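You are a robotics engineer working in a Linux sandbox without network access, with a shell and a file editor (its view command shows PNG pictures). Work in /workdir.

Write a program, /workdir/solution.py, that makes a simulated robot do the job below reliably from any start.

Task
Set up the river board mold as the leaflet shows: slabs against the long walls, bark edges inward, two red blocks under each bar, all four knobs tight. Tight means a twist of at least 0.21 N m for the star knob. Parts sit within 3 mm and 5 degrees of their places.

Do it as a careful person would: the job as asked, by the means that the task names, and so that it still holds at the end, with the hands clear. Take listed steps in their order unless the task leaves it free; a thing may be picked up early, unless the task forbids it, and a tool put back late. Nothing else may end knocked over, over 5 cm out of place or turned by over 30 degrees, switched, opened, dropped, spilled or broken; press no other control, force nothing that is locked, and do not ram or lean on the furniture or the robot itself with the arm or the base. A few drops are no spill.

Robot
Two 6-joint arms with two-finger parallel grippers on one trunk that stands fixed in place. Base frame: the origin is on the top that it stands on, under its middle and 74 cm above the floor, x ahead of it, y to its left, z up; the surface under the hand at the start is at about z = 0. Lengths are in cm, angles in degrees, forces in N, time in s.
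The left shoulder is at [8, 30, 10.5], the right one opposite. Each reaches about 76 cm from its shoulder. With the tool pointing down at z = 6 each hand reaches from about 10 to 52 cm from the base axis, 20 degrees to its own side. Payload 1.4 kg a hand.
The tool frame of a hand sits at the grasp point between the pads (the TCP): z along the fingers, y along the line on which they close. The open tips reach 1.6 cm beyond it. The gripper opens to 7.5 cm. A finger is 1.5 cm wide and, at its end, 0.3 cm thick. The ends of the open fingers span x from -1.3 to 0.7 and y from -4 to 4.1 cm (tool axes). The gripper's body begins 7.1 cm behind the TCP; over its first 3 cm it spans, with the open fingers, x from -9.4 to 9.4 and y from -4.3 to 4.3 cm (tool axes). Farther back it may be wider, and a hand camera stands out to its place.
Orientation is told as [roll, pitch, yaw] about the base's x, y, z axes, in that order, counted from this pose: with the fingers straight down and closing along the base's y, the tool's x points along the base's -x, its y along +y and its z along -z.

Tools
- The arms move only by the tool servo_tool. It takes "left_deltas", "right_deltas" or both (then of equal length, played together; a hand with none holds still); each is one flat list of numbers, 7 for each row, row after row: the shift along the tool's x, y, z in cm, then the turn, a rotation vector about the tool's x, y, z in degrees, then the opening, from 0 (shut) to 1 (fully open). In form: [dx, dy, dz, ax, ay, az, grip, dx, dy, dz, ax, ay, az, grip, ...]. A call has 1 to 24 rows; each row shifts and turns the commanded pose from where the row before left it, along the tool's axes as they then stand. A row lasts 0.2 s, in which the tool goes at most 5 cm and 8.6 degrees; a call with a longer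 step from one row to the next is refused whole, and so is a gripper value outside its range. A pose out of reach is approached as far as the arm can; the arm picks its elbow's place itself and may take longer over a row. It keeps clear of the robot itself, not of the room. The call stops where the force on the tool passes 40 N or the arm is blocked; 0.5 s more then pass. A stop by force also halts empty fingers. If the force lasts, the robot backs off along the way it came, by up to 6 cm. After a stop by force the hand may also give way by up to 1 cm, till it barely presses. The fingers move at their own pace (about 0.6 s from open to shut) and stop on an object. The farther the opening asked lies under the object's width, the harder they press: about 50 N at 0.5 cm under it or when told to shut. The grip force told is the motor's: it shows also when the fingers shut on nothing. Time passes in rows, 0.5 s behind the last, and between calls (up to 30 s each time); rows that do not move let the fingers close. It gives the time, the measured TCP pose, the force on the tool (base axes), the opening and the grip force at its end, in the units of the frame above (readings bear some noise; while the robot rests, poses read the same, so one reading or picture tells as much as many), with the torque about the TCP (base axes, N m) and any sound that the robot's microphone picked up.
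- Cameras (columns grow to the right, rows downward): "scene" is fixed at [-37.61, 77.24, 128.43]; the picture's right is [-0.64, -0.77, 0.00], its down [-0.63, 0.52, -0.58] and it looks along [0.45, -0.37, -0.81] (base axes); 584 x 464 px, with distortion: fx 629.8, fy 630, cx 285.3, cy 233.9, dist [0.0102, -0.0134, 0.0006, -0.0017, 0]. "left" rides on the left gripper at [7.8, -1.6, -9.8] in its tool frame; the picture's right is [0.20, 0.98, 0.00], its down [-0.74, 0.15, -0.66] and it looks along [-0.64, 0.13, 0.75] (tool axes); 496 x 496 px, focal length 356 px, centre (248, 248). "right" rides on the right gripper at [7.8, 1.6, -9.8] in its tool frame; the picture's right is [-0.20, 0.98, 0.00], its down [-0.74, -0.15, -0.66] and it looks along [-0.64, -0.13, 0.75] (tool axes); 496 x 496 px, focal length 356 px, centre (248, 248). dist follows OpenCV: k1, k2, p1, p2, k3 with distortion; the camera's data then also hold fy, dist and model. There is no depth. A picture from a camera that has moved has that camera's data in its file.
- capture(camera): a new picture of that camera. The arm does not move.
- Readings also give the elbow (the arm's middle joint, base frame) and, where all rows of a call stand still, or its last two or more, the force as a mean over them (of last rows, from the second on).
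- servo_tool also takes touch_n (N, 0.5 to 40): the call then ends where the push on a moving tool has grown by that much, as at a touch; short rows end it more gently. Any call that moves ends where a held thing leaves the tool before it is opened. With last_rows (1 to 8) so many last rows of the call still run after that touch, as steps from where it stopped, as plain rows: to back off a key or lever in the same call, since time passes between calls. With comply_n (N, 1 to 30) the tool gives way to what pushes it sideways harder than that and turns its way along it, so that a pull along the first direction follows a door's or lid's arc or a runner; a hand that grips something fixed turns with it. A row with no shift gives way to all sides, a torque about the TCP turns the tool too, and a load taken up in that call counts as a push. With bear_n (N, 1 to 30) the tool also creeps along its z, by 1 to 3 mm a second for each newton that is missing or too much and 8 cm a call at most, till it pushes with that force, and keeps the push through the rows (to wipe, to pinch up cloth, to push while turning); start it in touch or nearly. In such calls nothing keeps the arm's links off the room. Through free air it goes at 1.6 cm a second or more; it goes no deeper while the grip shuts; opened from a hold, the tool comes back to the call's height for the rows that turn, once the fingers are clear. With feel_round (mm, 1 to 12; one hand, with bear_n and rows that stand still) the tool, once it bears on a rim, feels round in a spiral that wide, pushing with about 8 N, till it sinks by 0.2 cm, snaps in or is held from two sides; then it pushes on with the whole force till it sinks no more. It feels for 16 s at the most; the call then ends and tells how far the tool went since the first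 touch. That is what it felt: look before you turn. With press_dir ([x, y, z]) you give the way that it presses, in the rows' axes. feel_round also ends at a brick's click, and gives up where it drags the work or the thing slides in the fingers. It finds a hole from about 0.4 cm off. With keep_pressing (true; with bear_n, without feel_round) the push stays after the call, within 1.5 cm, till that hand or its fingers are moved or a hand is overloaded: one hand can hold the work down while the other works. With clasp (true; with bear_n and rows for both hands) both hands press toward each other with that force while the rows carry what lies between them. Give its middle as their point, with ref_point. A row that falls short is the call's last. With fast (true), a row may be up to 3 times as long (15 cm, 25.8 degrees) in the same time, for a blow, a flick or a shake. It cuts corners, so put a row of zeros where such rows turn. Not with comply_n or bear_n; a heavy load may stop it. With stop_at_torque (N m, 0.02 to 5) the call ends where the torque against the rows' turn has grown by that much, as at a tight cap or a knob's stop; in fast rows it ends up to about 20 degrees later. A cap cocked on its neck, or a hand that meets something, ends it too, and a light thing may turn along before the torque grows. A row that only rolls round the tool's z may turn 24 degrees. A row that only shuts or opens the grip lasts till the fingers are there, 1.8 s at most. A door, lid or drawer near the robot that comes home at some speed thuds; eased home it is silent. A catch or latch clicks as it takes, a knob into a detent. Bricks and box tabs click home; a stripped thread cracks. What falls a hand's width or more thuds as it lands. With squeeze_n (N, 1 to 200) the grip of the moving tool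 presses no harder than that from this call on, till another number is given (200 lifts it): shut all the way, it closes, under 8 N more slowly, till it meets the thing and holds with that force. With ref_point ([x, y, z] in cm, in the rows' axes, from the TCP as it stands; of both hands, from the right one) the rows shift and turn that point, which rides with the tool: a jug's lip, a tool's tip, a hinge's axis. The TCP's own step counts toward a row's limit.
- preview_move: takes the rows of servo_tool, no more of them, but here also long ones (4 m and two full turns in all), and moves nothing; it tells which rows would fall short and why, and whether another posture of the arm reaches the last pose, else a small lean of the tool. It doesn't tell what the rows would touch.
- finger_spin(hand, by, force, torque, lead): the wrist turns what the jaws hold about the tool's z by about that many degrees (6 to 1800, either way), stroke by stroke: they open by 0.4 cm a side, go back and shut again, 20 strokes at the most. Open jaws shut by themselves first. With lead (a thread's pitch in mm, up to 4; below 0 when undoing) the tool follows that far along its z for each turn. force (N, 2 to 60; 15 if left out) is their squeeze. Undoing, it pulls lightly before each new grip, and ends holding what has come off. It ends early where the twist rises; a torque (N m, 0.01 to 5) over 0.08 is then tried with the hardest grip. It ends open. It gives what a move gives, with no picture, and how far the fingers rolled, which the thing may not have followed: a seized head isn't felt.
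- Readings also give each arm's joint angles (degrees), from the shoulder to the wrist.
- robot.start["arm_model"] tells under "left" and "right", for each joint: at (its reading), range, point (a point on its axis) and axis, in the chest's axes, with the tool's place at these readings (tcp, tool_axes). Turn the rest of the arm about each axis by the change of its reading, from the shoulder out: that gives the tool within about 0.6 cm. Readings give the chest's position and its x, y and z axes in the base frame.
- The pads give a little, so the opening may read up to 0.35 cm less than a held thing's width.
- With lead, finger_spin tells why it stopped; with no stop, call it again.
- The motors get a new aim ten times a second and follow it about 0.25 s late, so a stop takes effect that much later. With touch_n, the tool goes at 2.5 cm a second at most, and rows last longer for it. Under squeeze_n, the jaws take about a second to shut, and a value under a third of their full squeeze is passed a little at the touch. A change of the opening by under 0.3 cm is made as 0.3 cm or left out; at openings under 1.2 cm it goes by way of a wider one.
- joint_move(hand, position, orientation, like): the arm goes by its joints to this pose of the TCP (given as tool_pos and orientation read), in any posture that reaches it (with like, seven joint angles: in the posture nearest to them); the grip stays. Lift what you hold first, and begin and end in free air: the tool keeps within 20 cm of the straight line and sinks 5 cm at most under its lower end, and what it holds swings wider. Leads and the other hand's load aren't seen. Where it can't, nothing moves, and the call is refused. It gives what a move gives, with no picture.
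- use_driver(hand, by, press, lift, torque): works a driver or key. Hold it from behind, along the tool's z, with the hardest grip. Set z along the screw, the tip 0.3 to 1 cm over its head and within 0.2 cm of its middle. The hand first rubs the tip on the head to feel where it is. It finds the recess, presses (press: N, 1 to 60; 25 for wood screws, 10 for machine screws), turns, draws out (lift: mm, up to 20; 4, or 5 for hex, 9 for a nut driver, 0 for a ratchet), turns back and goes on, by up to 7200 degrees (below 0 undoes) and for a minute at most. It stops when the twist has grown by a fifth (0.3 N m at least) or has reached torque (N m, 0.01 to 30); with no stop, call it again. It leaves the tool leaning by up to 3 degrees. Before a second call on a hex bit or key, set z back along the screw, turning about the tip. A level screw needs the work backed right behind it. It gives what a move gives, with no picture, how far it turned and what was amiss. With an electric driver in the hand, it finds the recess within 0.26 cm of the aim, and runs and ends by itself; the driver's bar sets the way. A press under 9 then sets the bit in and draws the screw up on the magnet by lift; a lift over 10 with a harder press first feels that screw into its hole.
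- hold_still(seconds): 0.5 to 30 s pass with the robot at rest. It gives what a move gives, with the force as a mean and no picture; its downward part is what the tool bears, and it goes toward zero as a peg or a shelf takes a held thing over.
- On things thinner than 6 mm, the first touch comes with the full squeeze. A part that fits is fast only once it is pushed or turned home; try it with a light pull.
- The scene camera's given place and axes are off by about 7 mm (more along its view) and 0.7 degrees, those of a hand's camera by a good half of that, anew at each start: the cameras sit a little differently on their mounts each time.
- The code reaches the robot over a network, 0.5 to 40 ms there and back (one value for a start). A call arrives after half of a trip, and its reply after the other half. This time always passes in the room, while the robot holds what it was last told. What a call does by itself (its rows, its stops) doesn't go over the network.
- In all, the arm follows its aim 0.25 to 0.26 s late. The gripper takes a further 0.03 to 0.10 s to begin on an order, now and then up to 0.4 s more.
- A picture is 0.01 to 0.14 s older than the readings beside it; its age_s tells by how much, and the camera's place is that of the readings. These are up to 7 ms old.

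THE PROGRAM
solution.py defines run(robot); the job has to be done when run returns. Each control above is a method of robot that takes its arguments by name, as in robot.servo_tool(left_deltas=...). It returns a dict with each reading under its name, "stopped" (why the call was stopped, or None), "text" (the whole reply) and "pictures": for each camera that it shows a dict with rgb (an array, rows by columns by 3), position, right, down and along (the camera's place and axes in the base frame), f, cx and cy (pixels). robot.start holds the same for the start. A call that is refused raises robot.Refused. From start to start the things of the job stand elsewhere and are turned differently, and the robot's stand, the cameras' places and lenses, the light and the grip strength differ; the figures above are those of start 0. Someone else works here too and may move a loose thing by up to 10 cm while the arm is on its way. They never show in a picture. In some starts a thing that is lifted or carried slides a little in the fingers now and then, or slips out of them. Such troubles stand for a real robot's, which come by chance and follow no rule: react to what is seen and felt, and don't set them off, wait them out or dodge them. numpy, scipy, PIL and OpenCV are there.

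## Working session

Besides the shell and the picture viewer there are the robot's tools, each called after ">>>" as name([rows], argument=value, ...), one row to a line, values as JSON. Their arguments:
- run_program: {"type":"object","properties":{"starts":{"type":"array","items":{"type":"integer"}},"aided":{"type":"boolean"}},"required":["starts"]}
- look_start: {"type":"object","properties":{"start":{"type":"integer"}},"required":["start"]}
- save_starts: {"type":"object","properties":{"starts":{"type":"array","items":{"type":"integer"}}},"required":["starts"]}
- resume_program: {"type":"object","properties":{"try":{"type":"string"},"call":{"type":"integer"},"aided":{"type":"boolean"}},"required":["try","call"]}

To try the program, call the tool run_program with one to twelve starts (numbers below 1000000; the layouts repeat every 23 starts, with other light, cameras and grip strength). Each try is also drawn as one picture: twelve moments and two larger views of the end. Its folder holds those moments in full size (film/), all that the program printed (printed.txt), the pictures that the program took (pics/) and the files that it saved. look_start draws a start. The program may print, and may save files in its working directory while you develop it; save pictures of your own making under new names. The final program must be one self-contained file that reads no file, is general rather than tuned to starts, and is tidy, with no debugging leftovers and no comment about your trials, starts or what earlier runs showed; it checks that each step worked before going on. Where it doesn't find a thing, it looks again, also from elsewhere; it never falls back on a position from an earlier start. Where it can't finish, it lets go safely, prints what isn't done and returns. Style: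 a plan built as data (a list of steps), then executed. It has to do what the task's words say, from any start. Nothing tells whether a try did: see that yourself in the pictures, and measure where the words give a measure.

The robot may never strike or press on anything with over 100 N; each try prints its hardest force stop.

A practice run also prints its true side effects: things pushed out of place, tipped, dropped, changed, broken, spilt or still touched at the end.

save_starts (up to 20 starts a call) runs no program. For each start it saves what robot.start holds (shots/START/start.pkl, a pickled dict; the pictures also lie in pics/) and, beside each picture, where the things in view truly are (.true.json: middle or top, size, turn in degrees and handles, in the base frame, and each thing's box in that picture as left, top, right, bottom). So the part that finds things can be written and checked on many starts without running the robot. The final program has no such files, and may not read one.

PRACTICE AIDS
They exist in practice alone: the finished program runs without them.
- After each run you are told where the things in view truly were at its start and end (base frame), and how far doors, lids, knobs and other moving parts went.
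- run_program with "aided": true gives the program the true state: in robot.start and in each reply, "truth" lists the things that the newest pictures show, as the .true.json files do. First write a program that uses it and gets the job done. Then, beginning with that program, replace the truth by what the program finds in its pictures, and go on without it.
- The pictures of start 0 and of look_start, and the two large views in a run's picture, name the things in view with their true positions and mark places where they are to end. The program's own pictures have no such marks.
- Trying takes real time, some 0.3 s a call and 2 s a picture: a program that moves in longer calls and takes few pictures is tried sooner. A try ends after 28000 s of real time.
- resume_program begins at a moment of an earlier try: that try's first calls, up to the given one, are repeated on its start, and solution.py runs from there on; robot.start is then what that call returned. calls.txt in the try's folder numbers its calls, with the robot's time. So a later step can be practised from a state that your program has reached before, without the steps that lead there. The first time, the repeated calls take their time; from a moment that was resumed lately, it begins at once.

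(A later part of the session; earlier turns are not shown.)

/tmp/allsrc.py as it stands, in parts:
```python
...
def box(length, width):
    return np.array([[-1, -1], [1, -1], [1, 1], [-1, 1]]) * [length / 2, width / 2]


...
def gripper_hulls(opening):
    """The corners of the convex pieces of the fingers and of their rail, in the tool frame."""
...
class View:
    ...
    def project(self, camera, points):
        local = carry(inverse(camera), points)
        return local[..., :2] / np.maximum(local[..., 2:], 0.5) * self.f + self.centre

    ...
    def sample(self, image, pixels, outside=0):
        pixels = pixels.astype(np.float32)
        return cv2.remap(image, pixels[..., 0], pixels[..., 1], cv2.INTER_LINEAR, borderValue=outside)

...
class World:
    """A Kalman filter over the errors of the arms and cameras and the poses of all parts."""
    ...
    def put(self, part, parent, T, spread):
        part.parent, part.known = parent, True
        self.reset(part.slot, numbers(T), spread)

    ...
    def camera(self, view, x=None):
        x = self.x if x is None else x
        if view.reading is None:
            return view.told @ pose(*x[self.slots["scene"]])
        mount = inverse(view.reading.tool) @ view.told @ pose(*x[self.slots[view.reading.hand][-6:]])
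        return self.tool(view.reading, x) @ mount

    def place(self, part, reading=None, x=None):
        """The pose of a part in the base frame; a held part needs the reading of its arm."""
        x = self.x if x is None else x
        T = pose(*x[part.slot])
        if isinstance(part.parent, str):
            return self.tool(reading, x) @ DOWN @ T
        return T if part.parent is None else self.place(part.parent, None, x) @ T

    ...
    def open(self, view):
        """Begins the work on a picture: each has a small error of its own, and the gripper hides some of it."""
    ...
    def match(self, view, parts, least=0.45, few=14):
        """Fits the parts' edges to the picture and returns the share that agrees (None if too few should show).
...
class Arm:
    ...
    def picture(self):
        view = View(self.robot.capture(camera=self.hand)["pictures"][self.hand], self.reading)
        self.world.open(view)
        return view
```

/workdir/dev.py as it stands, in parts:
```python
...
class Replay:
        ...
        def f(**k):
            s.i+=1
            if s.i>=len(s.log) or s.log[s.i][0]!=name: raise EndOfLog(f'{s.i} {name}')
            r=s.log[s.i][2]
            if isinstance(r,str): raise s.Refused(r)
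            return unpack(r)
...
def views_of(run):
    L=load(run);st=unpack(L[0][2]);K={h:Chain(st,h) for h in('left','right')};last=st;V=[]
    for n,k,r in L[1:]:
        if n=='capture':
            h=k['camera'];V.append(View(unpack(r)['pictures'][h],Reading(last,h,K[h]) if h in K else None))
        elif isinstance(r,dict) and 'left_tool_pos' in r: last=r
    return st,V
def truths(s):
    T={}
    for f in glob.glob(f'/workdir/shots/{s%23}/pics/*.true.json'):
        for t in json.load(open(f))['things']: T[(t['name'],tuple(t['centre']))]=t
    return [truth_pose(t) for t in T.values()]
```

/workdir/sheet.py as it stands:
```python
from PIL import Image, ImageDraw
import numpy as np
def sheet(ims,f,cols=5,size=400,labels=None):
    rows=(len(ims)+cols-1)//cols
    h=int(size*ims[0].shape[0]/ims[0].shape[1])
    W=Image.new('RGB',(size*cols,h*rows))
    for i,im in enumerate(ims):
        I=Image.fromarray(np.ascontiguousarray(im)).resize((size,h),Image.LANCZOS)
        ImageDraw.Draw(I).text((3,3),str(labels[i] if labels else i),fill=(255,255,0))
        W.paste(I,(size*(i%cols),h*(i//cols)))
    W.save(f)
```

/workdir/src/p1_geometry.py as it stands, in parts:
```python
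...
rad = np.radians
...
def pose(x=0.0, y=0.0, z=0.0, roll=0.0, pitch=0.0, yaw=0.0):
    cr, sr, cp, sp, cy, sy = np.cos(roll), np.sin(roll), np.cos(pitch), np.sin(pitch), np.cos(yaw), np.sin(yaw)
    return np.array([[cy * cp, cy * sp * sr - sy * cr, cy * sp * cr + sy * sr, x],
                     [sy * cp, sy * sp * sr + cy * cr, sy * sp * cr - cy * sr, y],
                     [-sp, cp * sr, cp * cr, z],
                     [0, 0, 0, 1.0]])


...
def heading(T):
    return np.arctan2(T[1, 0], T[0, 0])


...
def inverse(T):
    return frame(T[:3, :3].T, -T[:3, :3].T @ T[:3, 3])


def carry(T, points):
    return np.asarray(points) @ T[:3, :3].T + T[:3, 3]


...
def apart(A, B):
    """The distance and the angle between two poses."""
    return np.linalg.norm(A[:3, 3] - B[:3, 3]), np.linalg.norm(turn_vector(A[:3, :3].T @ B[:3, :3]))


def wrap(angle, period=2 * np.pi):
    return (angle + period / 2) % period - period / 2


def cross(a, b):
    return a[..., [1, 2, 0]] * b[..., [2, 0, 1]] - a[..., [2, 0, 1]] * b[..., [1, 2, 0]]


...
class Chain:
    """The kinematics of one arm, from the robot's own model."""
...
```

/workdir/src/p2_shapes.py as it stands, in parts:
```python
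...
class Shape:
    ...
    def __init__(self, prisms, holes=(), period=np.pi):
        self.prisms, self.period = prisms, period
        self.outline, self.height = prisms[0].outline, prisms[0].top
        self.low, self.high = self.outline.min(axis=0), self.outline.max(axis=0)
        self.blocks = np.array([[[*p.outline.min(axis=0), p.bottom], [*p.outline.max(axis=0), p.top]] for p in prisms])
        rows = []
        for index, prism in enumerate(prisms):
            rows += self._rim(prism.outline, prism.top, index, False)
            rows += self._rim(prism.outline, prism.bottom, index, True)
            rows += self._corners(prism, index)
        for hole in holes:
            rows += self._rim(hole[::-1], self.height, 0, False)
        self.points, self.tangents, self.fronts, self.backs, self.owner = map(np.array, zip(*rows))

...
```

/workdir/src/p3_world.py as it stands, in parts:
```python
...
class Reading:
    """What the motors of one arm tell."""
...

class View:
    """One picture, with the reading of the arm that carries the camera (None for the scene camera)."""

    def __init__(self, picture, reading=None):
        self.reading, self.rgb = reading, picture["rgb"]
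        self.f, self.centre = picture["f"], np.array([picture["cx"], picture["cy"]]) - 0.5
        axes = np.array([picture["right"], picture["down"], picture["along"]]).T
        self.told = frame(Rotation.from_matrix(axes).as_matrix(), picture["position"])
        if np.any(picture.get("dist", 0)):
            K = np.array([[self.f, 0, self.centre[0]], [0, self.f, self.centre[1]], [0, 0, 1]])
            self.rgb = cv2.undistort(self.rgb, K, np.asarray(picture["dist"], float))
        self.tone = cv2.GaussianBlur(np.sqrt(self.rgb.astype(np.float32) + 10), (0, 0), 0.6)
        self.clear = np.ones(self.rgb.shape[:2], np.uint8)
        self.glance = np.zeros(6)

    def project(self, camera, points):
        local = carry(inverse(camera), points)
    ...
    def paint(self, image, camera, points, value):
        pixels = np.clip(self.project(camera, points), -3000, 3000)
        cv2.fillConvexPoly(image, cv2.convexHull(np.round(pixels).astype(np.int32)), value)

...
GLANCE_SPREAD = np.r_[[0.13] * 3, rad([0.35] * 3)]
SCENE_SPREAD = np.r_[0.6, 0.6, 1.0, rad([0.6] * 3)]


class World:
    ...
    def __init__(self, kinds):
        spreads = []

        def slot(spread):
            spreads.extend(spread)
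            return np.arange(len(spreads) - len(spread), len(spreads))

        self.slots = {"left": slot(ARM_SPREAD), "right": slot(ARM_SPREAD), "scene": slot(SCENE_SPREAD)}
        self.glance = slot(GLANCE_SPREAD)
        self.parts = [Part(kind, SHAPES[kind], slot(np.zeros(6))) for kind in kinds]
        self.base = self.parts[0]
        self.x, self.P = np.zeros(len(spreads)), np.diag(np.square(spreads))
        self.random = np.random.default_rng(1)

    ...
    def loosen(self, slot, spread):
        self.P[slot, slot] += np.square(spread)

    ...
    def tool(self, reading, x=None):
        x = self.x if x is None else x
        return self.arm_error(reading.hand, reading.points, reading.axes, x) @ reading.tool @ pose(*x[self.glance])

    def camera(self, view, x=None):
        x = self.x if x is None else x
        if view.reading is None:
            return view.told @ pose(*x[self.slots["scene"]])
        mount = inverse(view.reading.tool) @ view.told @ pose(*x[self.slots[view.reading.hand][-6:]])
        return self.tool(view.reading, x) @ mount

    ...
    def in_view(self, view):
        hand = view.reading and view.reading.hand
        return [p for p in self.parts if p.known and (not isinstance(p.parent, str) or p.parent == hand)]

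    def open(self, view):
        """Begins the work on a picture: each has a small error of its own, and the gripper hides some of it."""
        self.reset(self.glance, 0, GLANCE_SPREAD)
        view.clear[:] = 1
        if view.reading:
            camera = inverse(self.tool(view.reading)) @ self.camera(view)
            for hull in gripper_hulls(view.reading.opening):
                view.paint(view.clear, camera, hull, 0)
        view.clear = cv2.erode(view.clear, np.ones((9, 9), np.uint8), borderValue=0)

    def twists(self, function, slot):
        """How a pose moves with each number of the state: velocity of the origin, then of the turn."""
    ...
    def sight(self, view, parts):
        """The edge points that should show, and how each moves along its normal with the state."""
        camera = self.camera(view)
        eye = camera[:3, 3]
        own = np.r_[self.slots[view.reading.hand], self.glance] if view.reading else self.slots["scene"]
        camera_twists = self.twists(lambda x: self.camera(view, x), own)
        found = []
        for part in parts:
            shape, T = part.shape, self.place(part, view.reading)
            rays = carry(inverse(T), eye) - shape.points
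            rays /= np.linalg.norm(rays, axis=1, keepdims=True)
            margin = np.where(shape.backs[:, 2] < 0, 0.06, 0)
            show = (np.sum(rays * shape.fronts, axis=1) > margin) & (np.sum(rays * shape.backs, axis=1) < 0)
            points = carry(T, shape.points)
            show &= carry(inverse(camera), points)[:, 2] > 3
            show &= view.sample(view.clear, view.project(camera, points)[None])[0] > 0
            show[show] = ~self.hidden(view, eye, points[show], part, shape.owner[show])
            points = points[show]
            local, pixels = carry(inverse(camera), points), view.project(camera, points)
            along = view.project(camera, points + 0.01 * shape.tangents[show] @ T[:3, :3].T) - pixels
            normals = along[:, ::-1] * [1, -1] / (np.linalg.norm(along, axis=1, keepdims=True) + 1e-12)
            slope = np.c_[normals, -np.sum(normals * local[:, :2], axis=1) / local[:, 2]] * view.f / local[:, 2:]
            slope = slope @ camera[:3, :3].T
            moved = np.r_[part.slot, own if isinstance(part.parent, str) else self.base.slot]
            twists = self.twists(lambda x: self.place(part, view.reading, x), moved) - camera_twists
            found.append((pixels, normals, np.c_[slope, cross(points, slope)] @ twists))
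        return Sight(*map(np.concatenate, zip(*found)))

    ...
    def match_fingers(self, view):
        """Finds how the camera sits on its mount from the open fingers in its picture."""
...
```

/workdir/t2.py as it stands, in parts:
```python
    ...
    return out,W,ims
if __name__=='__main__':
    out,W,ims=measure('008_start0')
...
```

>>> run_program(starts=[0,1,2,3])

```text
start 0: the program ran to its end; ended at 62 s after 33 calls; force stops 0; side effects: none; picture: runs/011_start0/film.png
truly, at the start (base frame, cm): mold base middle [34.3, 31.3, 3.8], turned -9.0 degrees; long white wall middle [40.1, 49.8, 1.5], turned -1.0 degrees; yellow end wall middle [12.4, 55.2, 1.5], turned -136.0 degrees; clamp bar middle [40.6, 63.4, 0.5], turned -98.0 degrees; long white wall middle [38.4, 56.7, 1.5], turned 0.0 degrees; yellow end wall middle [41.0, 72.5, 1.5], turned -83.0 degrees; clamp bar middle [37.0, -4.3, 0.5], turned 91.0 degrees; dark walnut slab middle [42.8, 12.7, 0.9], turned -178.0 degrees; pale maple slab middle [34.6, 2.2, 0.9], turned -179.0 degrees; red block middle [11.8, 1.2, 0.6], turned -50.0 degrees; red block middle [19.7, -2.1, 0.6], turned 27.0 degrees; red block middle [37.9, -14.1, 0.6], turned -108.0 degrees; red block middle [49.2, -5.6, 0.6], turned -107.0 degrees; star knob middle [24.9, 76.4, 1.0], turned 14.0 degrees; star knob middle [25.9, 71.1, 1.0], turned 168.0 degrees; star knob middle [24.4, -15.7, 1.0], turned -61.0 degrees
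truly, at the end (base frame, cm): mold base middle [34.3, 31.3, 3.8], turned -9.0 degrees; long white wall middle [40.1, 49.8, 1.5], turned -1.0 degrees; yellow end wall middle [12.4, 55.2, 1.5], turned -136.0 degrees; clamp bar middle [40.6, 63.4, 0.5], turned -98.0 degrees; long white wall middle [38.4, 56.7, 1.5], turned 0.0 degrees; yellow end wall middle [41.0, 72.5, 1.5], turned -83.0 degrees; clamp bar middle [37.0, -4.3, 0.5], turned 91.0 degrees; dark walnut slab middle [42.8, 12.7, 0.9], turned -178.0 degrees; pale maple slab middle [34.6, 2.2, 0.9], turned -179.0 degrees; red block middle [11.8, 1.2, 0.6], turned -50.0 degrees; red block middle [19.7, -2.1, 0.6], turned 27.0 degrees; red block middle [37.9, -14.1, 0.6], turned -108.0 degrees; red block middle [49.2, -5.6, 0.6], turned -107.0 degrees; star knob middle [24.9, 76.4, 1.0], turned 14.0 degrees; star knob middle [25.9, 71.1, 1.0], turned 168.0 degrees; star knob middle [24.4, -15.7, 1.0], turned -61.0 degrees
calls 34 pics 14 real 73 robot 72

start 1: the program ran to its end; ended at 62 s after 33 calls; force stops 0; side effects: none; picture: runs/011_start1/film.png
truly, at the start (base frame, cm): mold base middle [31.7, 29.6, 3.8], turned -86.0 degrees; long white wall middle [31.4, 50.7, 1.5], turned -1.0 degrees; yellow end wall middle [32.6, 72.9, 1.5], turned -81.0 degrees; clamp bar middle [35.3, 61.8, 0.5], turned -86.0 degrees; long white wall middle [37.7, 56.3, 1.5], turned 5.0 degrees; yellow end wall middle [39.5, 66.8, 1.5], turned -82.0 degrees; clamp bar middle [37.7, -3.7, 0.5], turned -88.0 degrees; dark walnut slab middle [31.9, 9.4, 0.9], turned -180.0 degrees; pale maple slab middle [35.0, 2.6, 0.9], turned 180.0 degrees; red block middle [20.9, -6.3, 0.6], turned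 102.0 degrees; red block middle [28.5, -14.6, 0.6], turned -113.0 degrees; red block middle [49.5, 3.7, 0.6], turned 85.0 degrees; red block middle [43.2, -15.1, 0.6], turned -48.0 degrees; star knob middle [23.0, 72.8, 1.0], turned -83.0 degrees; star knob middle [40.4, 80.3, 1.0], turned 66.0 degrees; star knob middle [11.8, -17.8, 1.0], turned -79.0 degrees
truly, at the end (base frame, cm): mold base middle [31.7, 29.6, 3.8], turned -86.0 degrees; long white wall middle [31.4, 50.7, 1.5], turned -1.0 degrees; yellow end wall middle [32.6, 72.9, 1.5], turned -81.0 degrees; clamp bar middle [35.3, 61.8, 0.5], turned -86.0 degrees; long white wall middle [37.7, 56.3, 1.5], turned 5.0 degrees; yellow end wall middle [39.5, 66.8, 1.5], turned -82.0 degrees; clamp bar middle [37.7, -3.7, 0.5], turned -88.0 degrees; dark walnut slab middle [31.9, 9.4, 0.9], turned -180.0 degrees; pale maple slab middle [35.0, 2.6, 0.9], turned 180.0 degrees; red block middle [20.9, -6.3, 0.6], turned 102.0 degrees; red block middle [28.5, -14.6, 0.6], turned -113.0 degrees; red block middle [49.5, 3.7, 0.6], turned 85.0 degrees; red block middle [43.2, -15.1, 0.6], turned -48.0 degrees; star knob middle [23.0, 72.8, 1.0], turned -83.0 degrees; star knob middle [40.4, 80.3, 1.0], turned 66.0 degrees; star knob middle [11.8, -17.8, 1.0], turned -79.0 degrees
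calls 34 pics 14 real 73 robot 73

start 2: the program ran to its end; ended at 62 s after 33 calls; force stops 0; side effects: none; picture: runs/011_start2/film.png
truly, at the start (base frame, cm): mold base middle [28.5, 32.9, 3.8], turned 1.0 degrees; long white wall middle [32.1, 49.8, 1.5], turned 10.0 degrees; yellow end wall middle [21.3, 74.2, 1.5], turned 74.0 degrees; clamp bar middle [28.6, 63.6, 0.5], turned -96.0 degrees; long white wall middle [38.9, 57.5, 1.5], turned -3.0 degrees; yellow end wall middle [40.6, 68.5, 1.5], turned -88.0 degrees; clamp bar middle [40.1, -4.6, 0.5], turned -99.0 degrees; dark walnut slab middle [35.4, 16.1, 0.9], turned -176.0 degrees; pale maple slab middle [23.4, 3.2, 0.9], turned 2.0 degrees; red block middle [21.5, -5.3, 0.6], turned -102.0 degrees; red block middle [14.1, -8.4, 0.6], turned 38.0 degrees; red block middle [40.5, -13.0, 0.6], turned -112.0 degrees; red block middle [44.9, -11.3, 0.6], turned 176.0 degrees; star knob middle [24.5, 81.7, 1.0], turned 168.0 degrees; star knob middle [31.3, 77.2, 1.0], turned 39.0 degrees; star knob middle [19.8, -15.7, 1.0], turned 147.0 degrees
truly, at the end (base frame, cm): mold base middle [28.5, 32.9, 3.8], turned 1.0 degrees; long white wall middle [32.1, 49.8, 1.5], turned 10.0 degrees; yellow end wall middle [21.3, 74.2, 1.5], turned 74.0 degrees; clamp bar middle [28.6, 63.6, 0.5], turned -96.0 degrees; long white wall middle [38.9, 57.5, 1.5], turned -3.0 degrees; yellow end wall middle [40.6, 68.5, 1.5], turned -88.0 degrees; clamp bar middle [40.1, -4.6, 0.5], turned -99.0 degrees; dark walnut slab middle [35.4, 16.1, 0.9], turned -176.0 degrees; pale maple slab middle [23.4, 3.2, 0.9], turned 2.0 degrees; red block middle [21.5, -5.3, 0.6], turned -102.0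 degrees; red block middle [14.1, -8.4, 0.6], turned 38.0 degrees; red block middle [40.5, -13.0, 0.6], turned -112.0 degrees; red block middle [44.9, -11.3, 0.6], turned 176.0 degrees; star knob middle [24.5, 81.7, 1.0], turned 168.0 degrees; star knob middle [31.3, 77.2, 1.0], turned 39.0 degrees; star knob middle [19.8, -15.7, 1.0], turned 147.0 degrees
calls 34 pics 14 real 72 robot 72

start 3: the program ran to its end; ended at 62 s after 33 calls; force stops 0; side effects: none; picture: runs/011_start3/film.png
truly, at the start (base frame, cm): mold base middle [29.0, 34.6, 3.8], turned -175.0 degrees; long white wall middle [33.6, 50.4, 1.5], turned 2.0 degrees; yellow end wall middle [16.6, 65.8, 1.5], turned 84.0 degrees; long white wall middle [30.3, 56.4, 1.5], turned 1.0 degrees; yellow end wall middle [36.9, 69.3, 1.5], turned -99.0 degrees; clamp bar middle [38.4, -2.7, 0.5], turned -88.0 degrees; dark walnut slab middle [42.7, 11.3, 0.9], turned -1.0 degrees; pale maple slab middle [38.5, 3.1, 0.9], turned -177.0 degrees; red block middle [18.5, -6.9, 0.6], turned 156.0 degrees; red block middle [15.0, 0.2, 0.6], turned 121.0 degrees; red block middle [38.2, -13.4, 0.6], turned -56.0 degrees; red block middle [44.7, -15.0, 0.6], turned -164.0 degrees; star knob middle [8.2, 74.3, 1.0], turned 150.0 degrees; star knob middle [21.2, 74.4, 1.0], turned 62.0 degrees; star knob middle [6.4, -8.8, 1.0], turned 159.0 degrees; star knob middle [29.8, -15.0, 1.0], turned -156.0 degrees
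truly, at the end (base frame, cm): mold base middle [29.0, 34.6, 3.8], turned -175.0 degrees; long white wall middle [33.6, 50.4, 1.5], turned 2.0 degrees; yellow end wall middle [16.6, 65.8, 1.5], turned 84.0 degrees; clamp bar middle [39.3, 63.1, 0.5], turned -96.0 degrees; long white wall middle [30.3, 56.4, 1.5], turned 1.0 degrees; yellow end wall middle [36.9, 69.3, 1.5], turned -99.0 degrees; clamp bar middle [38.4, -2.7, 0.5], turned -88.0 degrees; dark walnut slab middle [42.7, 11.3, 0.9], turned -1.0 degrees; pale maple slab middle [38.5, 3.1, 0.9], turned -177.0 degrees; red block middle [18.5, -6.9, 0.6], turned 156.0 degrees; red block middle [15.0, 0.2, 0.6], turned 121.0 degrees; red block middle [38.2, -13.4, 0.6], turned -56.0 degrees; red block middle [44.7, -15.0, 0.6], turned -164.0 degrees; star knob middle [8.2, 74.3, 1.0], turned 150.0 degrees; star knob middle [6.4, -8.8, 1.0], turned 159.0 degrees; star knob middle [29.8, -15.0, 1.0], turned -156.0 degrees
calls 34 pics 14 real 71 robot 71
```

```bash
ls /workdir/runs
```

```text
002_start1
004_start0
005_start0
006_start0
007_start0
008_start0
009_start0
010_start1
011_start0
011_start1
011_start2
011_start3
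```

```bash
cd /workdir && python3 - <<'E'
from dev import *
st,V=views_of('011_start1')
sheet([v.rgb for v in V],'view/a.png',cols=5,size=380)
E
```

```text
(no output)
```

View /workdir/view/a.png

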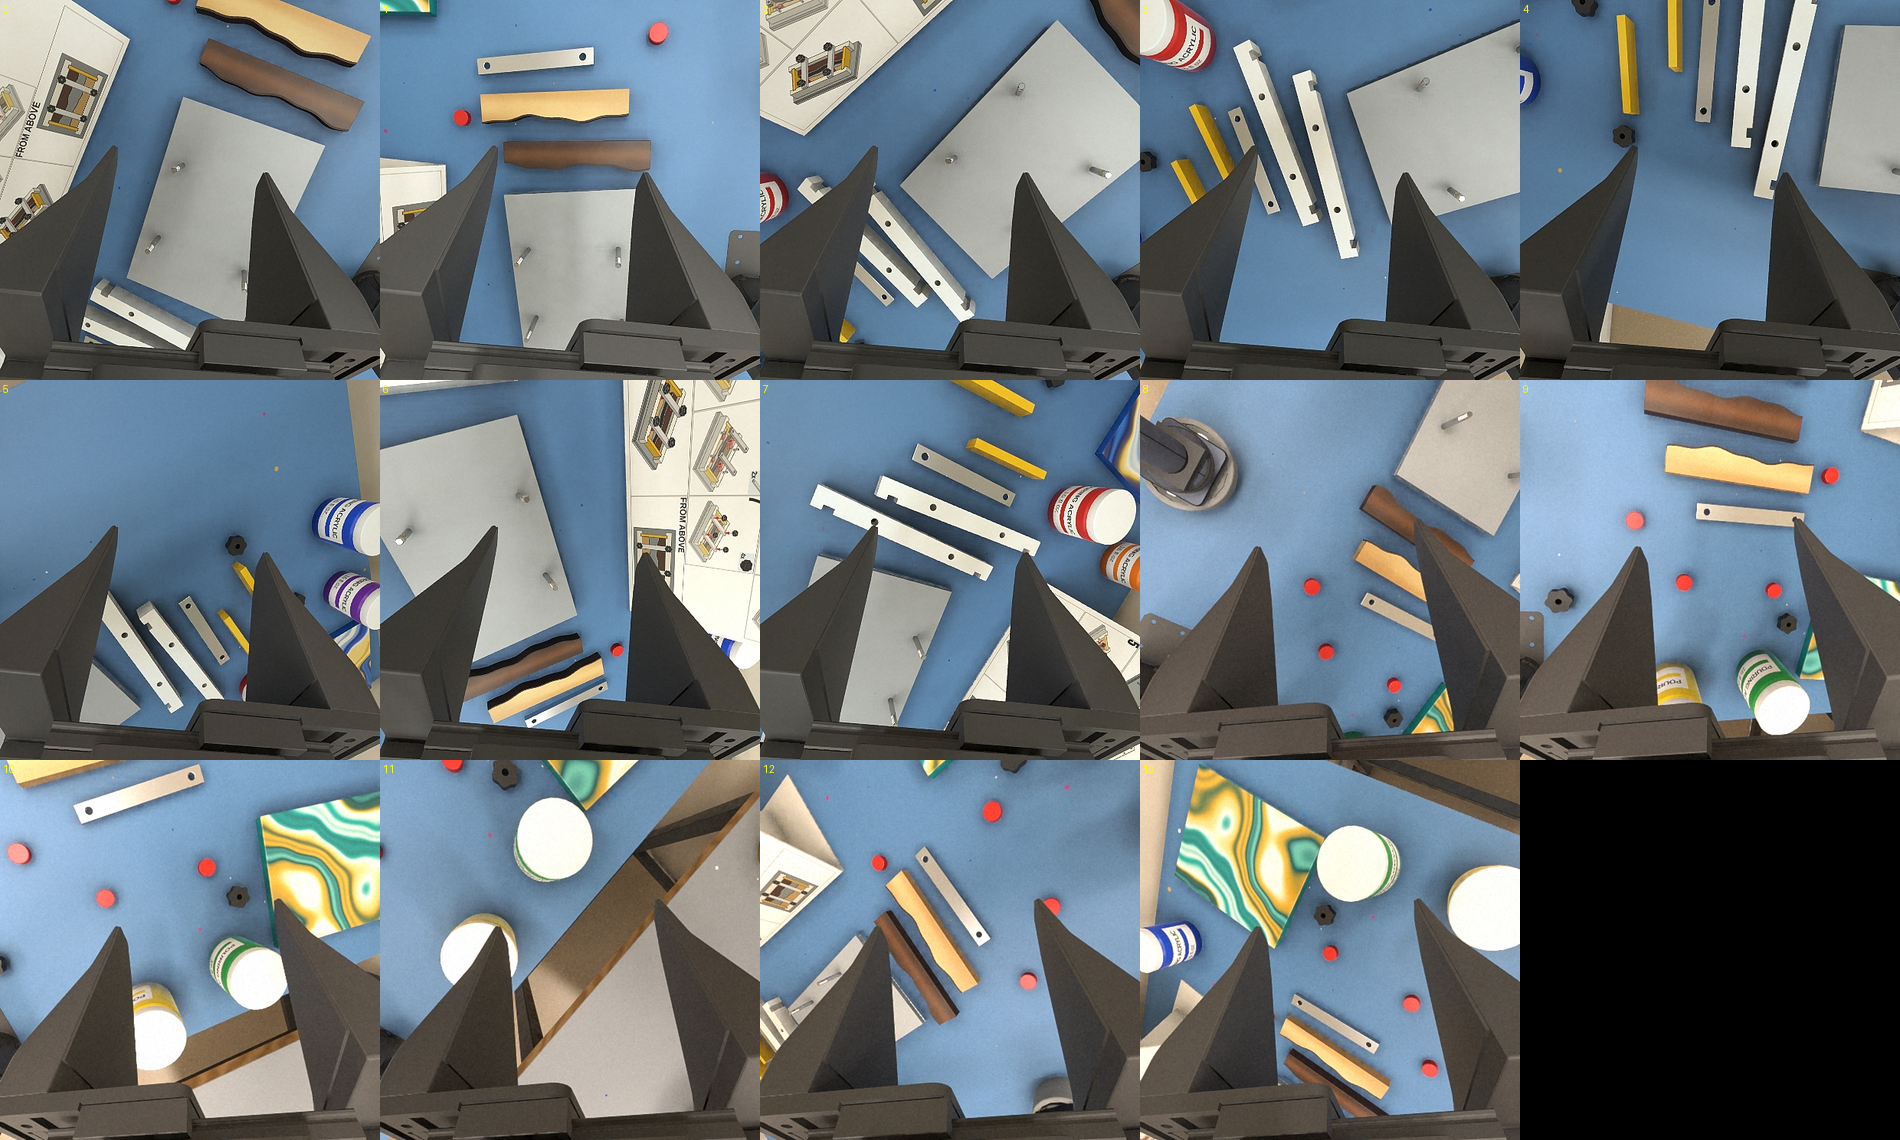

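```bash
cd /workdir && cat > t12.py <<'E'
from dev import *
import collections
C=collections.defaultdict(list)
for s in range(4):
    st,V=views_of(f'011_start{s}');T=truths(s)
    W=World([k for k,_ in sorted(T,key=lambda t:t[0])][:0]+['base']+[k for k,_ in T if k!='base'])
    for p,(k,P) in zip(W.parts,[t for t in T if t[0]=='base']+[t for t in T if t[0]!='base']): W.put(p,None,P,[.1,.1,0,0,0,.01])
    sh=[]
    for v in V:
        W.open(v);sh.append(W.match(v,W.parts) or 0)
        if sh[-1]<.45: continue
        cam=W.camera(v);rgb=cv2.blur(v.rgb,(3,3)).astype('f4')+4
        g=np.median(rgb[400:460,20:110].reshape(-1,3),0);C['finger'].append(g)
        for p in W.parts:
            pts=np.array([[x*p.shape.high[0],.1,p.shape.height] for x in(-.6,.6)]);px=v.project(cam,carry(W.place(p),pts))[None]
            for c,ok in zip(v.sample(rgb,px)[0],v.sample(v.clear,px)[0]):
                if ok: C[p.kind].append(c)
        m=(v.clear>0)&(rgb[...,2]>1.15*rgb[...,0]);C['table']+=list(rgb[m][::3000])
    print(np.array(sh),np.degrees(W.x[:6]),np.degrees(W.x[20:26]))
for k,c in C.items():
    c=np.array(c);f=np.c_[np.log(c[:,0]/c[:,1]),np.log(c[:,2]/c[:,1]),c[:,1]]
    print(k,len(c),*[np.percentile(f[:,i],[1,10,50,90,99]) for i in range(3)])
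E
python3 t12.py
```

```text
[0.86 0.9  0.97 0.89 0.87 0.91 0.93 0.88 0.91 0.89 0.96 0.96 0.96 0.99] [-0.16  0.54 -0.17  0.8  -1.33  8.01] [ 0.32 -0.37  0.2  -1.06  1.88 -0.47]
[0.97 0.89 0.97 0.92 0.91 0.89 0.97 0.92 0.87 0.88 0.91 0.92 0.96 0.98] [-0.14  0.27 -0.1   0.33 -0.95 -0.1 ] [ 0.41 -0.56 -0.07 -2.04  1.27 -0.86]
[0.96 0.91 0.97 0.96 0.85 0.9  0.96 0.93 0.86 0.87 0.9  0.96 0.92 0.97] [ 0.24  0.56  0.57  1.42 -0.06 -1.08] [ 0.18 -0.53  0.29 -1.93 -0.87  2.23]
[0.84 0.87 0.98 0.96 0.93 0.9  0.94 0.93 0.93 0.89 0.97 0.9  0.96 0.92] [-0.05  0.39  0.54  1.16 -1.21 -0.6 ] [-0.05 -0.07  0.18  0.17 -0.62 -1.52]
finger 56 [-0.05  0.01  0.06  0.13  0.16] [-0.2  -0.17 -0.1   0.    0.02] [39.3 50.  65.  81.5 90.8]
base 39 [-0.03 -0.03  0.03  0.06  0.08] [-0.13 -0.1  -0.07  0.01  0.02] [128.18 143.32 163.25 186.11 201.88]
walnut slab 49 [0.12 0.24 0.33 0.43 0.48] [-0.52 -0.44 -0.31 -0.2  -0.12] [ 58.52  68.63  87.   118.84 129.45]
maple slab 41 [0.1  0.14 0.19 0.29 0.31] [-0.55 -0.5  -0.42 -0.36 -0.32] [147.59 158.68 182.78 224.62 234.4 ]
table 1860 [-0.7  -0.34 -0.27 -0.18 -0.09] [-0.1   0.14  0.19  0.28  0.31] [ 60.59  90.   122.   154.   194.  ]
bar 70 [0.   0.02 0.06 0.13 0.18] [-0.24 -0.19 -0.13 -0.05 -0.  ] [120.06 135.89 161.2  210.81 254.06]
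block 153 [0.26 0.67 1.26 1.41 1.47] [-0.35 -0.29 -0.17 -0.04  0.02] [ 43.    49.18  66.46 119.93 163.35]
long wall 70 [-0.01  0.    0.04  0.09  0.1 ] [-0.16 -0.15 -0.1  -0.04 -0.03] [179.97 194.66 221.4  243.26 248.42]
end wall 40 [0.19 0.22 0.25 0.32 0.33] [-1.9  -1.86 -1.67 -1.24 -1.05] [139.13 149.67 173.76 195.49 203.29]
knob 53 [-0.02 -0.01  0.03  0.12  0.14] [-0.18 -0.15 -0.08  0.01  0.01] [ 45.12  46.3   52.    93.16 104.76]
```

```bash
cd /workdir && python3 - <<'E'
s=open('src/p3_world.py').read()
s=s.replace('''        self.glance = np.zeros(6)

''','''        self.colours = colour_masks(self.rgb)

''')
s=s.replace('''class View:
''','''def colour_masks(rgb):
    """Where a picture has the colour of the table and of each kind of part. The fingers serve as a grey card."""
    logs = np.log(cv2.GaussianBlur(rgb.astype(np.float32), (0, 0), 0.9) + 4)
    tints = logs - logs[..., 1:2]
    red, _, blue = np.moveaxis(tints - np.median(tints[400:460, 20:-20], axis=(0, 1)), 2, 0)
    table = (blue - red > 0.25) & (blue - red < 1.25) & (blue > 0.1)
    light = np.exp(logs[..., 1] - np.median(logs[table, 1] if table.sum() > 3000 else logs[..., 1]))
    grey = ~table & (np.abs(red) < 0.2) & (np.abs(blue) < 0.25)
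    dark = ~table & (light < 0.85) & (np.abs(red) < 0.3) & (np.abs(blue) < 0.35)
    wood = (red > 0.02) & (red < 0.55) & (blue > -0.65) & (red - blue > 0.2)
    masks = {"table": table, "base": grey & (light > 0.7), "long wall": grey & (light > 1.0),
             "bar": grey & (light > 0.7), "end wall": (blue < -0.7) & (red < 0.5),
             "walnut slab": wood & (light < 1.15) | dark, "maple slab": wood & (light > 0.95),
             "block": (red > 0.45) & (blue > -0.55), "knob": dark & grey, "white": grey & (light > 1.2)}
    return {name: mask.astype(np.uint8) for name, mask in masks.items()}


class View:
''')
s=s.replace('''    """One picture, with the reading of the arm that carries the camera (None for the scene camera)."""

    def __init__(self, picture, reading=None):''','''    """One picture of a hand's camera, with the reading of its arm."""

    def __init__(self, picture, reading):''')
s=s.replace('''        if np.any(picture.get("dist", 0)):
            K = np.array([[self.f, 0, self.centre[0]], [0, self.f, self.centre[1]], [0, 0, 1]])
            self.rgb = cv2.undistort(self.rgb, K, np.asarray(picture["dist"], float))
''','')
s=s.replace('''SCENE_SPREAD = np.r_[0.6, 0.6, 1.0, rad([0.6] * 3)]
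''','')
s=s.replace(''', "scene": slot(SCENE_SPREAD)}''','}')
s=s.replace('''        if view.reading is None:
            return view.told @ pose(*x[self.slots["scene"]])
''','')
s=s.replace('''        hand = view.reading and view.reading.hand
        return [p for p in self.parts if p.known and (not isinstance(p.parent, str) or p.parent == hand)]
''','''        return [p for p in self.parts if p.known and (not isinstance(p.parent, str) or p.parent == view.reading.hand)]
''')
s=s.replace('''        if view.reading:
            camera = inverse(self.tool(view.reading)) @ self.camera(view)
            for hull in gripper_hulls(view.reading.opening):
                view.paint(view.clear, camera, hull, 0)
''','''        camera = inverse(self.tool(view.reading)) @ self.camera(view)
        for hull in gripper_hulls(view.reading.opening):
            view.paint(view.clear, camera, hull, 0)
''')
s=s.replace('''        own = np.r_[self.slots[view.reading.hand], self.glance] if view.reading else self.slots["scene"]
''','''        own = np.r_[self.slots[view.reading.hand], self.glance]
''')
s=s.rstrip()+'''

    def propose(self, view, part, T, spread):
        """Puts a part where this picture seems to show it: that place shares the camera's error."""
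        G = self.twists(lambda x: self.camera(view, x), np.r_[self.slots[view.reading.hand], self.glance])
        ray, shifts = T[:3, 3] - self.camera(view)[:3, 3], G[:3].T + cross(G[3:].T, T[:3, 3])
        J = np.vstack([(shifts - shifts[:, 2:] * ray / ray[2]).T, 0 * G[3:5], G[5]])
        self.put(part, None, T, spread)
        A = np.eye(len(self.x))
        A[part.slot] += J
        self.P = A @ self.P @ A.T

    def choose(self, view, part, poses, spread, least):
        """Tries a part at each of these poses, and keeps the one that fits the picture best, if any fits."""
        best = before = (least, self.x.copy(), self.P.copy(), part.parent, part.known)
        for T in poses:
            self.x, self.P = before[1].copy(), before[2].copy()
            self.propose(view, part, T, spread)
            share = self.match(view, [part]) or 0
            if share > best[0]:
                best = (share, self.x, self.P, None, True)
        _, self.x, self.P, part.parent, part.known = best
        return best is not before


'''
open('src/p3_world.py','w').write(s)
E
cat > src/p4_find.py <<'E'
# ---------------------------------------------------------------- finding the parts and what else stands about

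CELL = 0.4
FLAT = np.r_[0, 0, 0.03, rad(0.1), rad(0.1), 0]


def lying(shift, angle):
    """The spread of the pose of a part that lies flat."""
    return FLAT + [shift, shift, 0, 0, 0, angle]


def stencil(outline, yaw, size):
    image = np.zeros((2 * size + 1, 2 * size + 1), np.uint8)
    corners = outline @ pose(yaw=yaw)[:2, :2].T / CELL + size
    cv2.fillPoly(image, [np.round(16 * corners).astype(np.int32)], 1, shift=4)
    return image


def unexplained(world, view, skip=None):
    """The part of a picture that neither the gripper nor a known part takes up."""
    free, camera = view.clear.copy(), world.camera(view)
    for part in world.in_view(view):
        for prism in part.shape.prisms if part is not skip else ():
            corners = [(*corner, z) for corner in prism.outline for z in (prism.bottom, prism.top)]
            view.paint(free, camera, carry(world.place(part, view.reading), corners), 0)
    return free


def candidates(world, view, part, centre, radius):
    """Poses on the table near a point at which a part's colour fills its outline and the table shows round it."""
    shape, camera = part.shape, world.camera(view)
    size = int((np.linalg.norm(shape.outline, axis=1).max() + 1.6) / CELL)
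    steps = np.arange(-int(radius / CELL) - size, int(radius / CELL) + size + 1) * CELL
    xs, ys = np.meshgrid(centre[0] + steps, centre[1] + steps)
    top, foot = (view.project(camera, np.dstack([xs, ys, 0 * xs + z])) for z in (shape.height, 0.1))
    seen = view.sample(unexplained(world, view, part), top).astype(np.float32)
    table = np.maximum(*(view.sample(view.colours["table"], pixels) for pixels in (top, foot)))
    filled = view.sample(view.colours[part.kind], top) * (1 - table)
    if np.sum(filled * seen) < 0.4 * stencil(shape.outline, 0, size).sum():
        return []
    inside, around = seen * (2.0 * filled - 1), seen * (2.0 * table - 1)
    yaws = np.linspace(0, np.pi, int(size * 1.2), endpoint=False) if size > 10 else [0.0]
    scores = []
    for yaw in yaws:
        body = stencil(shape.outline, yaw, size)
        core = cv2.erode(body, None) if body.sum() > 400 or size <= 10 else body
        rim = cv2.dilate(body, None, iterations=2) - body
        rim = rim * (1 + 3.0 * (1 - stencil(box(2 * shape.high[0], 99), yaw, size)))
        scores.append(sum(0.5 * cv2.filter2D(image, -1, kernel / kernel.sum(), borderType=cv2.BORDER_CONSTANT)
                          for image, kernel in ((inside.astype(np.float32), core), (around.astype(np.float32), rim))))
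    best, turned = np.max(scores, axis=0), np.argmax(scores, axis=0)
    best[np.hypot(xs - centre[0], ys - centre[1]) > radius] = 0
    found = []
    while len(found) < 4 and best.max() > (0.5 if part.kind == "base" else 0.65):
        at = np.unravel_index(best.argmax(), best.shape)
        found.append(pose(xs[at], ys[at], yaw=yaws[turned[at]]))
        local = carry(inverse(found[-1]), np.dstack([xs, ys, 0 * xs]))
        best[np.all(np.abs(local[..., :2]) < 2 * shape.high, axis=2)] = 0
    return found


def discover(world, view, part, centre=None, radius=42.0):
    """Looks for a part all over a picture, or near a point. Tells whether it was found."""
    centre = world.camera(view)[:2, 3] if centre is None else centre
    turns = {2 * np.pi: (0, np.pi), np.pi / 3: (0, np.pi / 6)}.get(part.shape.period, (0,))
    spread = lying(0.6, rad(10 if part.kind == "knob" else 2.5))
    return any(world.choose(view, part, [T @ pose(yaw=yaw) for yaw in turns], spread, least=0.7)
               for T in candidates(world, view, part, centre, radius))


class Room:
    """A map of the table: where it is bare, and where things stand that are not of the kit."""

    ORIGIN, SIZE, STEP = np.array([-20.0, -65.0]), (360, 220), 0.5
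    LOW, TALL = 2.5, 10.6

    def __init__(self):
        rows, columns = np.indices(self.SIZE)
        self.grid = self.ORIGIN + self.STEP * np.dstack([columns, rows])
        self.bare, self.covered, self.white, self.seen = np.zeros((4, *self.SIZE))
        self.gaps = {}

    def add(self, world, view):
        camera, free = world.camera(view), unexplained(world, view)
        low, high = (view.project(camera, np.dstack([self.grid, np.full(self.SIZE, z)])) for z in (0.0, self.TALL - 0.4))
        near = np.linalg.norm(self.grid - camera[:2, 3], axis=2) < 1.3 * camera[2, 3]
        table, free = view.sample(view.colours["table"], low), view.sample(cv2.erode(free, None, iterations=3), low)
        self.bare += near * free * table
        self.covered += near * free * (1 - table)
        self.seen += near * view.sample(view.clear, high)
        self.white += near * view.sample(view.clear * view.colours["white"], high)

    def finish(self):
        """Flat things only hide the table. Tall ones, the paint jars and the leaflet, are white at a jar's height."""
        def tidy(mask, width):
            disc = cv2.getStructuringElement(cv2.MORPH_ELLIPSE, (width, width))
            return cv2.morphologyEx(mask.astype(np.uint8), cv2.MORPH_OPEN, disc)

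        low = tidy((self.covered > 0) & (self.bare == 0), 5)
        tall = tidy((self.bare == 0) & (self.white > 0.7 * self.seen), 7) * cv2.dilate(low, None, iterations=6)
        self.gaps = {height: self.STEP * (cv2.distanceTransform(1 - mask, cv2.DIST_L2, 5) - 1)
                     for height, mask in ((self.LOW, low), (self.TALL, tall))}

    def cells(self, points):
        columns, rows = np.rint((points[:, :2] - self.ORIGIN) / self.STEP).astype(int).T
        return np.clip(rows, 0, self.SIZE[0] - 1), np.clip(columns, 0, self.SIZE[1] - 1)


E
cat > t13.py <<'E'
from dev import *
KINDS=['base']+['long wall']*2+['walnut slab','maple slab']+['end wall','bar']*2+['block','knob']*4
def survey(st,V,verbose=False):
    W=World(KINDS);P0=W.P.copy()
    for again in(0,1):
      R=Room()
      if again:
        W.P=P0.copy()
        for p in W.parts: W.loosen(p.slot,lying(2,.1))
      for h in('left','right'): W.match_fingers(View(st['pictures'][h],Reading(st,h,Chain(st,h))))
      o=[]
      for v in V:
        W.open(v);k=W.in_view(v);sh=W.match(v,k) if k else None;new=[]
        if sh is None or sh>.45:
            failed=set()
            for p in W.parts:
                if not p.known and p.kind not in failed:
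                    if discover(W,v,p): new.append(p.kind[:4])
                    else: failed.add(p.kind)
        R.add(W,v);o.append('%.2f%s'%(sh or 0,','.join(new)))
      if verbose: print(*o)
    R.finish();return W,R
def report(W,s):
    e=[];T=truths(s)
    for k,P in T:
        c=[p for p in W.parts if p.kind==k and p.known]
        if not c: print('MISSING',k,P[:2,3]);continue
        p=min(c,key=lambda p:apart(W.place(p),P)[0]);d=apart(W.place(p),P)[0];a=np.degrees(wrap(heading(W.place(p))-heading(P),p.shape.period or 1e-9))
        if d>1 or abs(a)>(8 if k=='knob' else 3): print('OFF',k,P[:2,3],round(d,1),round(a))
        e.append(d)
    print(s,'known',sum(p.known for p in W.parts),'max err %.2f'%max(e))
def draw(W,R):
    im=np.zeros((*R.SIZE,3),'u1');im[R.bare>0]=(80,120,170);im[R.gaps[R.LOW]<0]=(150,90,40);im[R.gaps[R.TALL]<0]=(255,255,255)
    im=cv2.resize(im,None,fx=2,fy=2,interpolation=cv2.INTER_NEAREST)
    for p in W.parts:
        if p.known: cv2.polylines(im,[np.int32((carry(W.place(p),np.c_[p.shape.outline,0*p.shape.outline[:,0]])[:,:2]-R.ORIGIN)*4+1)],True,(255,255,0))
    return np.ascontiguousarray(im[::-1])
if __name__=='__main__':
    ims=[]
    for r in sys.argv[1:]:
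        t=time.time();s=int(r.split('start')[1]);st,V=views_of(r);W,R=survey(st,V,len(sys.argv)<6);report(W,s);ims.append(draw(W,R))
        pickle.dump((W.x,W.P,[p.known for p in W.parts],R.gaps,R.bare),open(f'/workdir/view/w{s}.pkl','wb'))
    print(time.time()-t)
    cv2.imwrite('view/a.png',np.hstack(ims[:4])[...,::-1])
E
python3 t13.py 011_start{0,1,2,3}
```

```text
0.00base,waln,mapl 0.92bar,bloc,bloc,bloc 0.95long 0.80long 0.87knob,knob 0.92bar 0.92 0.83 0.92knob,bloc 0.90 0.97knob 0.96 0.95 0.92
0.95 0.92 0.96 0.87 0.83 0.89 0.89 0.82 0.89 0.90 0.92 0.96 0.95 0.92
MISSING end wall [12.4 55.2]
MISSING end wall [41.  72.5]
0 known 15 max err 0.62
0.00base,waln 0.92mapl,bar,bloc,bloc 0.97 0.96long,long 0.97end ,knob 0.86bar 0.97 0.92end  0.84bloc,bloc 0.89knob,knob 0.88 0.80 0.93 0.95
0.98 0.90 0.91 0.83 0.90 0.81 0.97 0.87 0.90 0.87 0.87 0.79 0.93 0.95
OFF bar [35.3 61.8] 2.0 0
OFF knob [40.4 80.3] 18.9 -30
1 known 16 max err 18.86
0.00base,waln 0.92mapl,bar,bloc 0.97long 0.95long 0.85bar,knob,knob 0.89 0.98 0.92 0.89bloc,bloc,knob,knob 0.93 0.91bloc 0.84 0.96 0.96
0.96 0.78 0.96 0.91 0.76 0.88 0.97 0.91end  0.80 0.94 0.85 0.83 0.92 0.94
OFF long wall [32.1 49.8] 1.2 1
OFF end wall [21.3 74.2] 18.8 19
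OFF bar [28.6 63.6] 1.4 1
OFF long wall [38.9 57.5] 1.3 1
OFF end wall [40.6 68.5] 1.4 1
OFF knob [24.5 81.7] 1.5 -2
2 known 16 max err 18.76
0.00base,waln 0.84mapl,bar,bloc,bloc 0.95 0.97long,long 0.92 0.94knob,knob 0.95 0.92bar 0.93bloc,knob,bloc,knob 0.90 0.97 0.90 0.94 0.95
0.87 0.91 0.98 0.96 0.92 0.88 0.95 0.88 0.94 0.90 0.97 0.91 0.93 0.95
MISSING end wall [16.6 65.8]
OFF long wall [30.3 56.4] 1.1 1
MISSING end wall [36.9 69.3]
OFF knob [ 8.2 74.3] 1.1 2
OFF knob [21.2 74.4] 1.3 0
3 known 15 max err 1.28
11.829616785049438
```

```bash
cd /workdir && python3 - <<'E'
s=open('src/p4_find.py').read()
i=s.index('def stencil');j=s.index('def unexplained')
s=s[:i]+'''def stencils(shape, yaw):
    """Weights for the inside of a part's footprint and for a rim round it, in which its ends count more."""
    half = (shape.high - shape.low) / 2
    steps = CELL * np.arange(-int((np.linalg.norm(half) + 2) / CELL), int((np.linalg.norm(half) + 2) / CELL) + 1)
    local = np.abs(np.dstack(np.meshgrid(steps, steps)) @ pose(yaw=yaw)[:2, :2])
    beyond = np.linalg.norm(local, axis=2) - half[1] if shape.round else np.max(local - half, axis=2)
    margin = min(0.6, 0.1 + 0.2 * half[1])
    core = beyond < -margin
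    rim = (beyond > margin) * (beyond < margin + 0.8) * (1 + 3 * (local[..., 0] > half[0]) * (not shape.round))
    return core / core.sum(), rim / rim.sum()


'''+s[j:]
i=s.index('def candidates');j=s.index('class Room')
s=s[:i]+'''def candidates(world, view, part, centre, radius, least):
    """Poses on the table near a point at which a part's colour fills its outline and the table shows round it."""
    shape, camera = part.shape, world.camera(view)
    steps = np.arange(-radius - shape.high[0] - 2, radius + shape.high[0] + 2, CELL)
    xs, ys = np.meshgrid(centre[0] + steps, centre[1] + steps)
    top, foot = (view.project(camera, np.dstack([xs, ys, 0 * xs + z])) for z in (shape.height, 0.1))
    seen = view.sample(unexplained(world, view, part), top).astype(np.float32)
    table = np.maximum(*(view.sample(view.colours["table"], pixels) for pixels in (top, foot))).astype(np.float32)
    filled = view.sample(view.colours[part.kind], top) * (1 - table)
    if np.sum(filled * seen) * CELL ** 2 < 0.4 * np.prod(shape.high - shape.low):
        return []
    evidence = seen * (filled - 0.5), seen * (table - 0.5)
    yaws = [0.0] if shape.round else np.linspace(0, np.pi, 45, endpoint=False)
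    scores = [sum(cv2.filter2D(image, -1, kernel, borderType=cv2.BORDER_CONSTANT)
                  for image, kernel in zip(evidence, stencils(shape, yaw))) for yaw in yaws]
    best, turned = np.max(scores, axis=0), np.argmax(scores, axis=0)
    best[np.hypot(xs - centre[0], ys - centre[1]) > radius] = 0
    best = cv2.GaussianBlur(best, (3, 3), 0.5)
    found = []
    while len(found) < 4 and best.max() > least:
        at = np.unravel_index(best.argmax(), best.shape)
        found.append(pose(xs[at], ys[at], yaw=yaws[turned[at]]))
        local = carry(inverse(found[-1]), np.dstack([xs, ys, 0 * xs]))
        best[np.all(np.abs(local[..., :2]) < 2 * shape.high, axis=2)] = 0
    return found


def discover(world, view, part, least, centre=None, radius=38.0):
    """Looks for a part all over a picture, or near a point. Tells whether it was found."""
    centre = world.camera(view)[:2, 3] if centre is None else centre
    turns = {2 * np.pi: (0, np.pi), np.pi / 3: (0, np.pi / 6)}.get(part.shape.period, (0,))
    spread = lying(0.6, rad(10 if part.kind == "knob" else 2.5))
    return any(world.choose(view, part, [T @ pose(yaw=yaw) for yaw in turns], spread, least=0.7)
               for T in candidates(world, view, part, centre, radius, least - 0.25 * (part is world.base)))


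'''+s[j:]
s=s.replace('CELL = 0.4','CELL = 0.35')
open('src/p4_find.py','w').write(s)
s=open('src/p2_shapes.py').read()
s=s.replace('''        self.blocks = ''','''        self.round = period < np.pi
        self.blocks = ''')
open('src/p2_shapes.py','w').write(s)
s=open('t13.py').read()
s=s.replace("discover(W,v,p)","discover(W,v,p,.6 if again else .8)")
open('t13.py','w').write(s)
E
python3 t13.py 011_start{0,1,2,3}
```

```text
0.00base,waln 0.89mapl,bar,bloc,bloc,bloc 0.95 0.95long,long 0.89end ,knob,knob 0.93 0.89 0.89end ,bar 0.91knob,bloc 0.89 0.96knob 0.96 0.94 0.92
0.95 0.94 0.96 0.90 0.87 0.90 0.91 0.87 0.88 0.91 0.92 0.96 0.95 0.92
0 known 17 max err 0.61
0.00base,waln 0.92mapl,bar,bloc,bloc 0.97 0.97long,long 0.97end  0.88bar,knob 0.97 0.94end  0.85bloc,bloc 0.89knob 0.90knob 0.85 0.94 0.95
0.98 0.90 0.96 0.88 0.93 0.88 0.97 0.94 0.90 0.87 0.88 0.83 0.93 0.96
OFF knob [40.4 80.3] 18.8 29
1 known 16 max err 18.76
0.00waln 0.98mapl,bar,bloc 0.99base 0.95long,long 0.85bar,knob 0.92knob 0.97 0.92end  0.89bloc,knob,knob 0.92bloc 0.91bloc 0.84 0.95 0.95
0.96 0.90 0.94 0.89 0.79end  0.78 0.98 0.84 0.81 0.89 0.91 0.83 0.95 0.96
OFF long wall [32.1 49.8] 1.1 1
OFF end wall [21.3 74.2] 1.4 0
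OFF bar [28.6 63.6] 1.2 4
OFF long wall [38.9 57.5] 1.2 1
OFF end wall [40.6 68.5] 1.4 1
OFF knob [24.5 81.7] 1.4 2
OFF knob [31.3 77.2] 1.3 1
2 known 17 max err 1.43
0.00base,waln 0.84mapl,bar,bloc,bloc 0.96 0.97long,long 0.92end  0.94bar,knob,knob 0.96 0.89end  0.93bloc,knob,bloc,knob 0.90 0.97 0.90 0.93 0.95
0.90 0.90 0.95 0.92 0.90 0.83 0.95 0.85 0.88 0.84 0.97 0.91 0.93 0.95
OFF end wall [16.6 65.8] 1.2 1
OFF long wall [30.3 56.4] 1.1 1
OFF end wall [36.9 69.3] 1.2 1
OFF knob [ 8.2 74.3] 1.2 2
OFF knob [21.2 74.4] 1.3 3
3 known 17 max err 1.26
13.485419273376465
```

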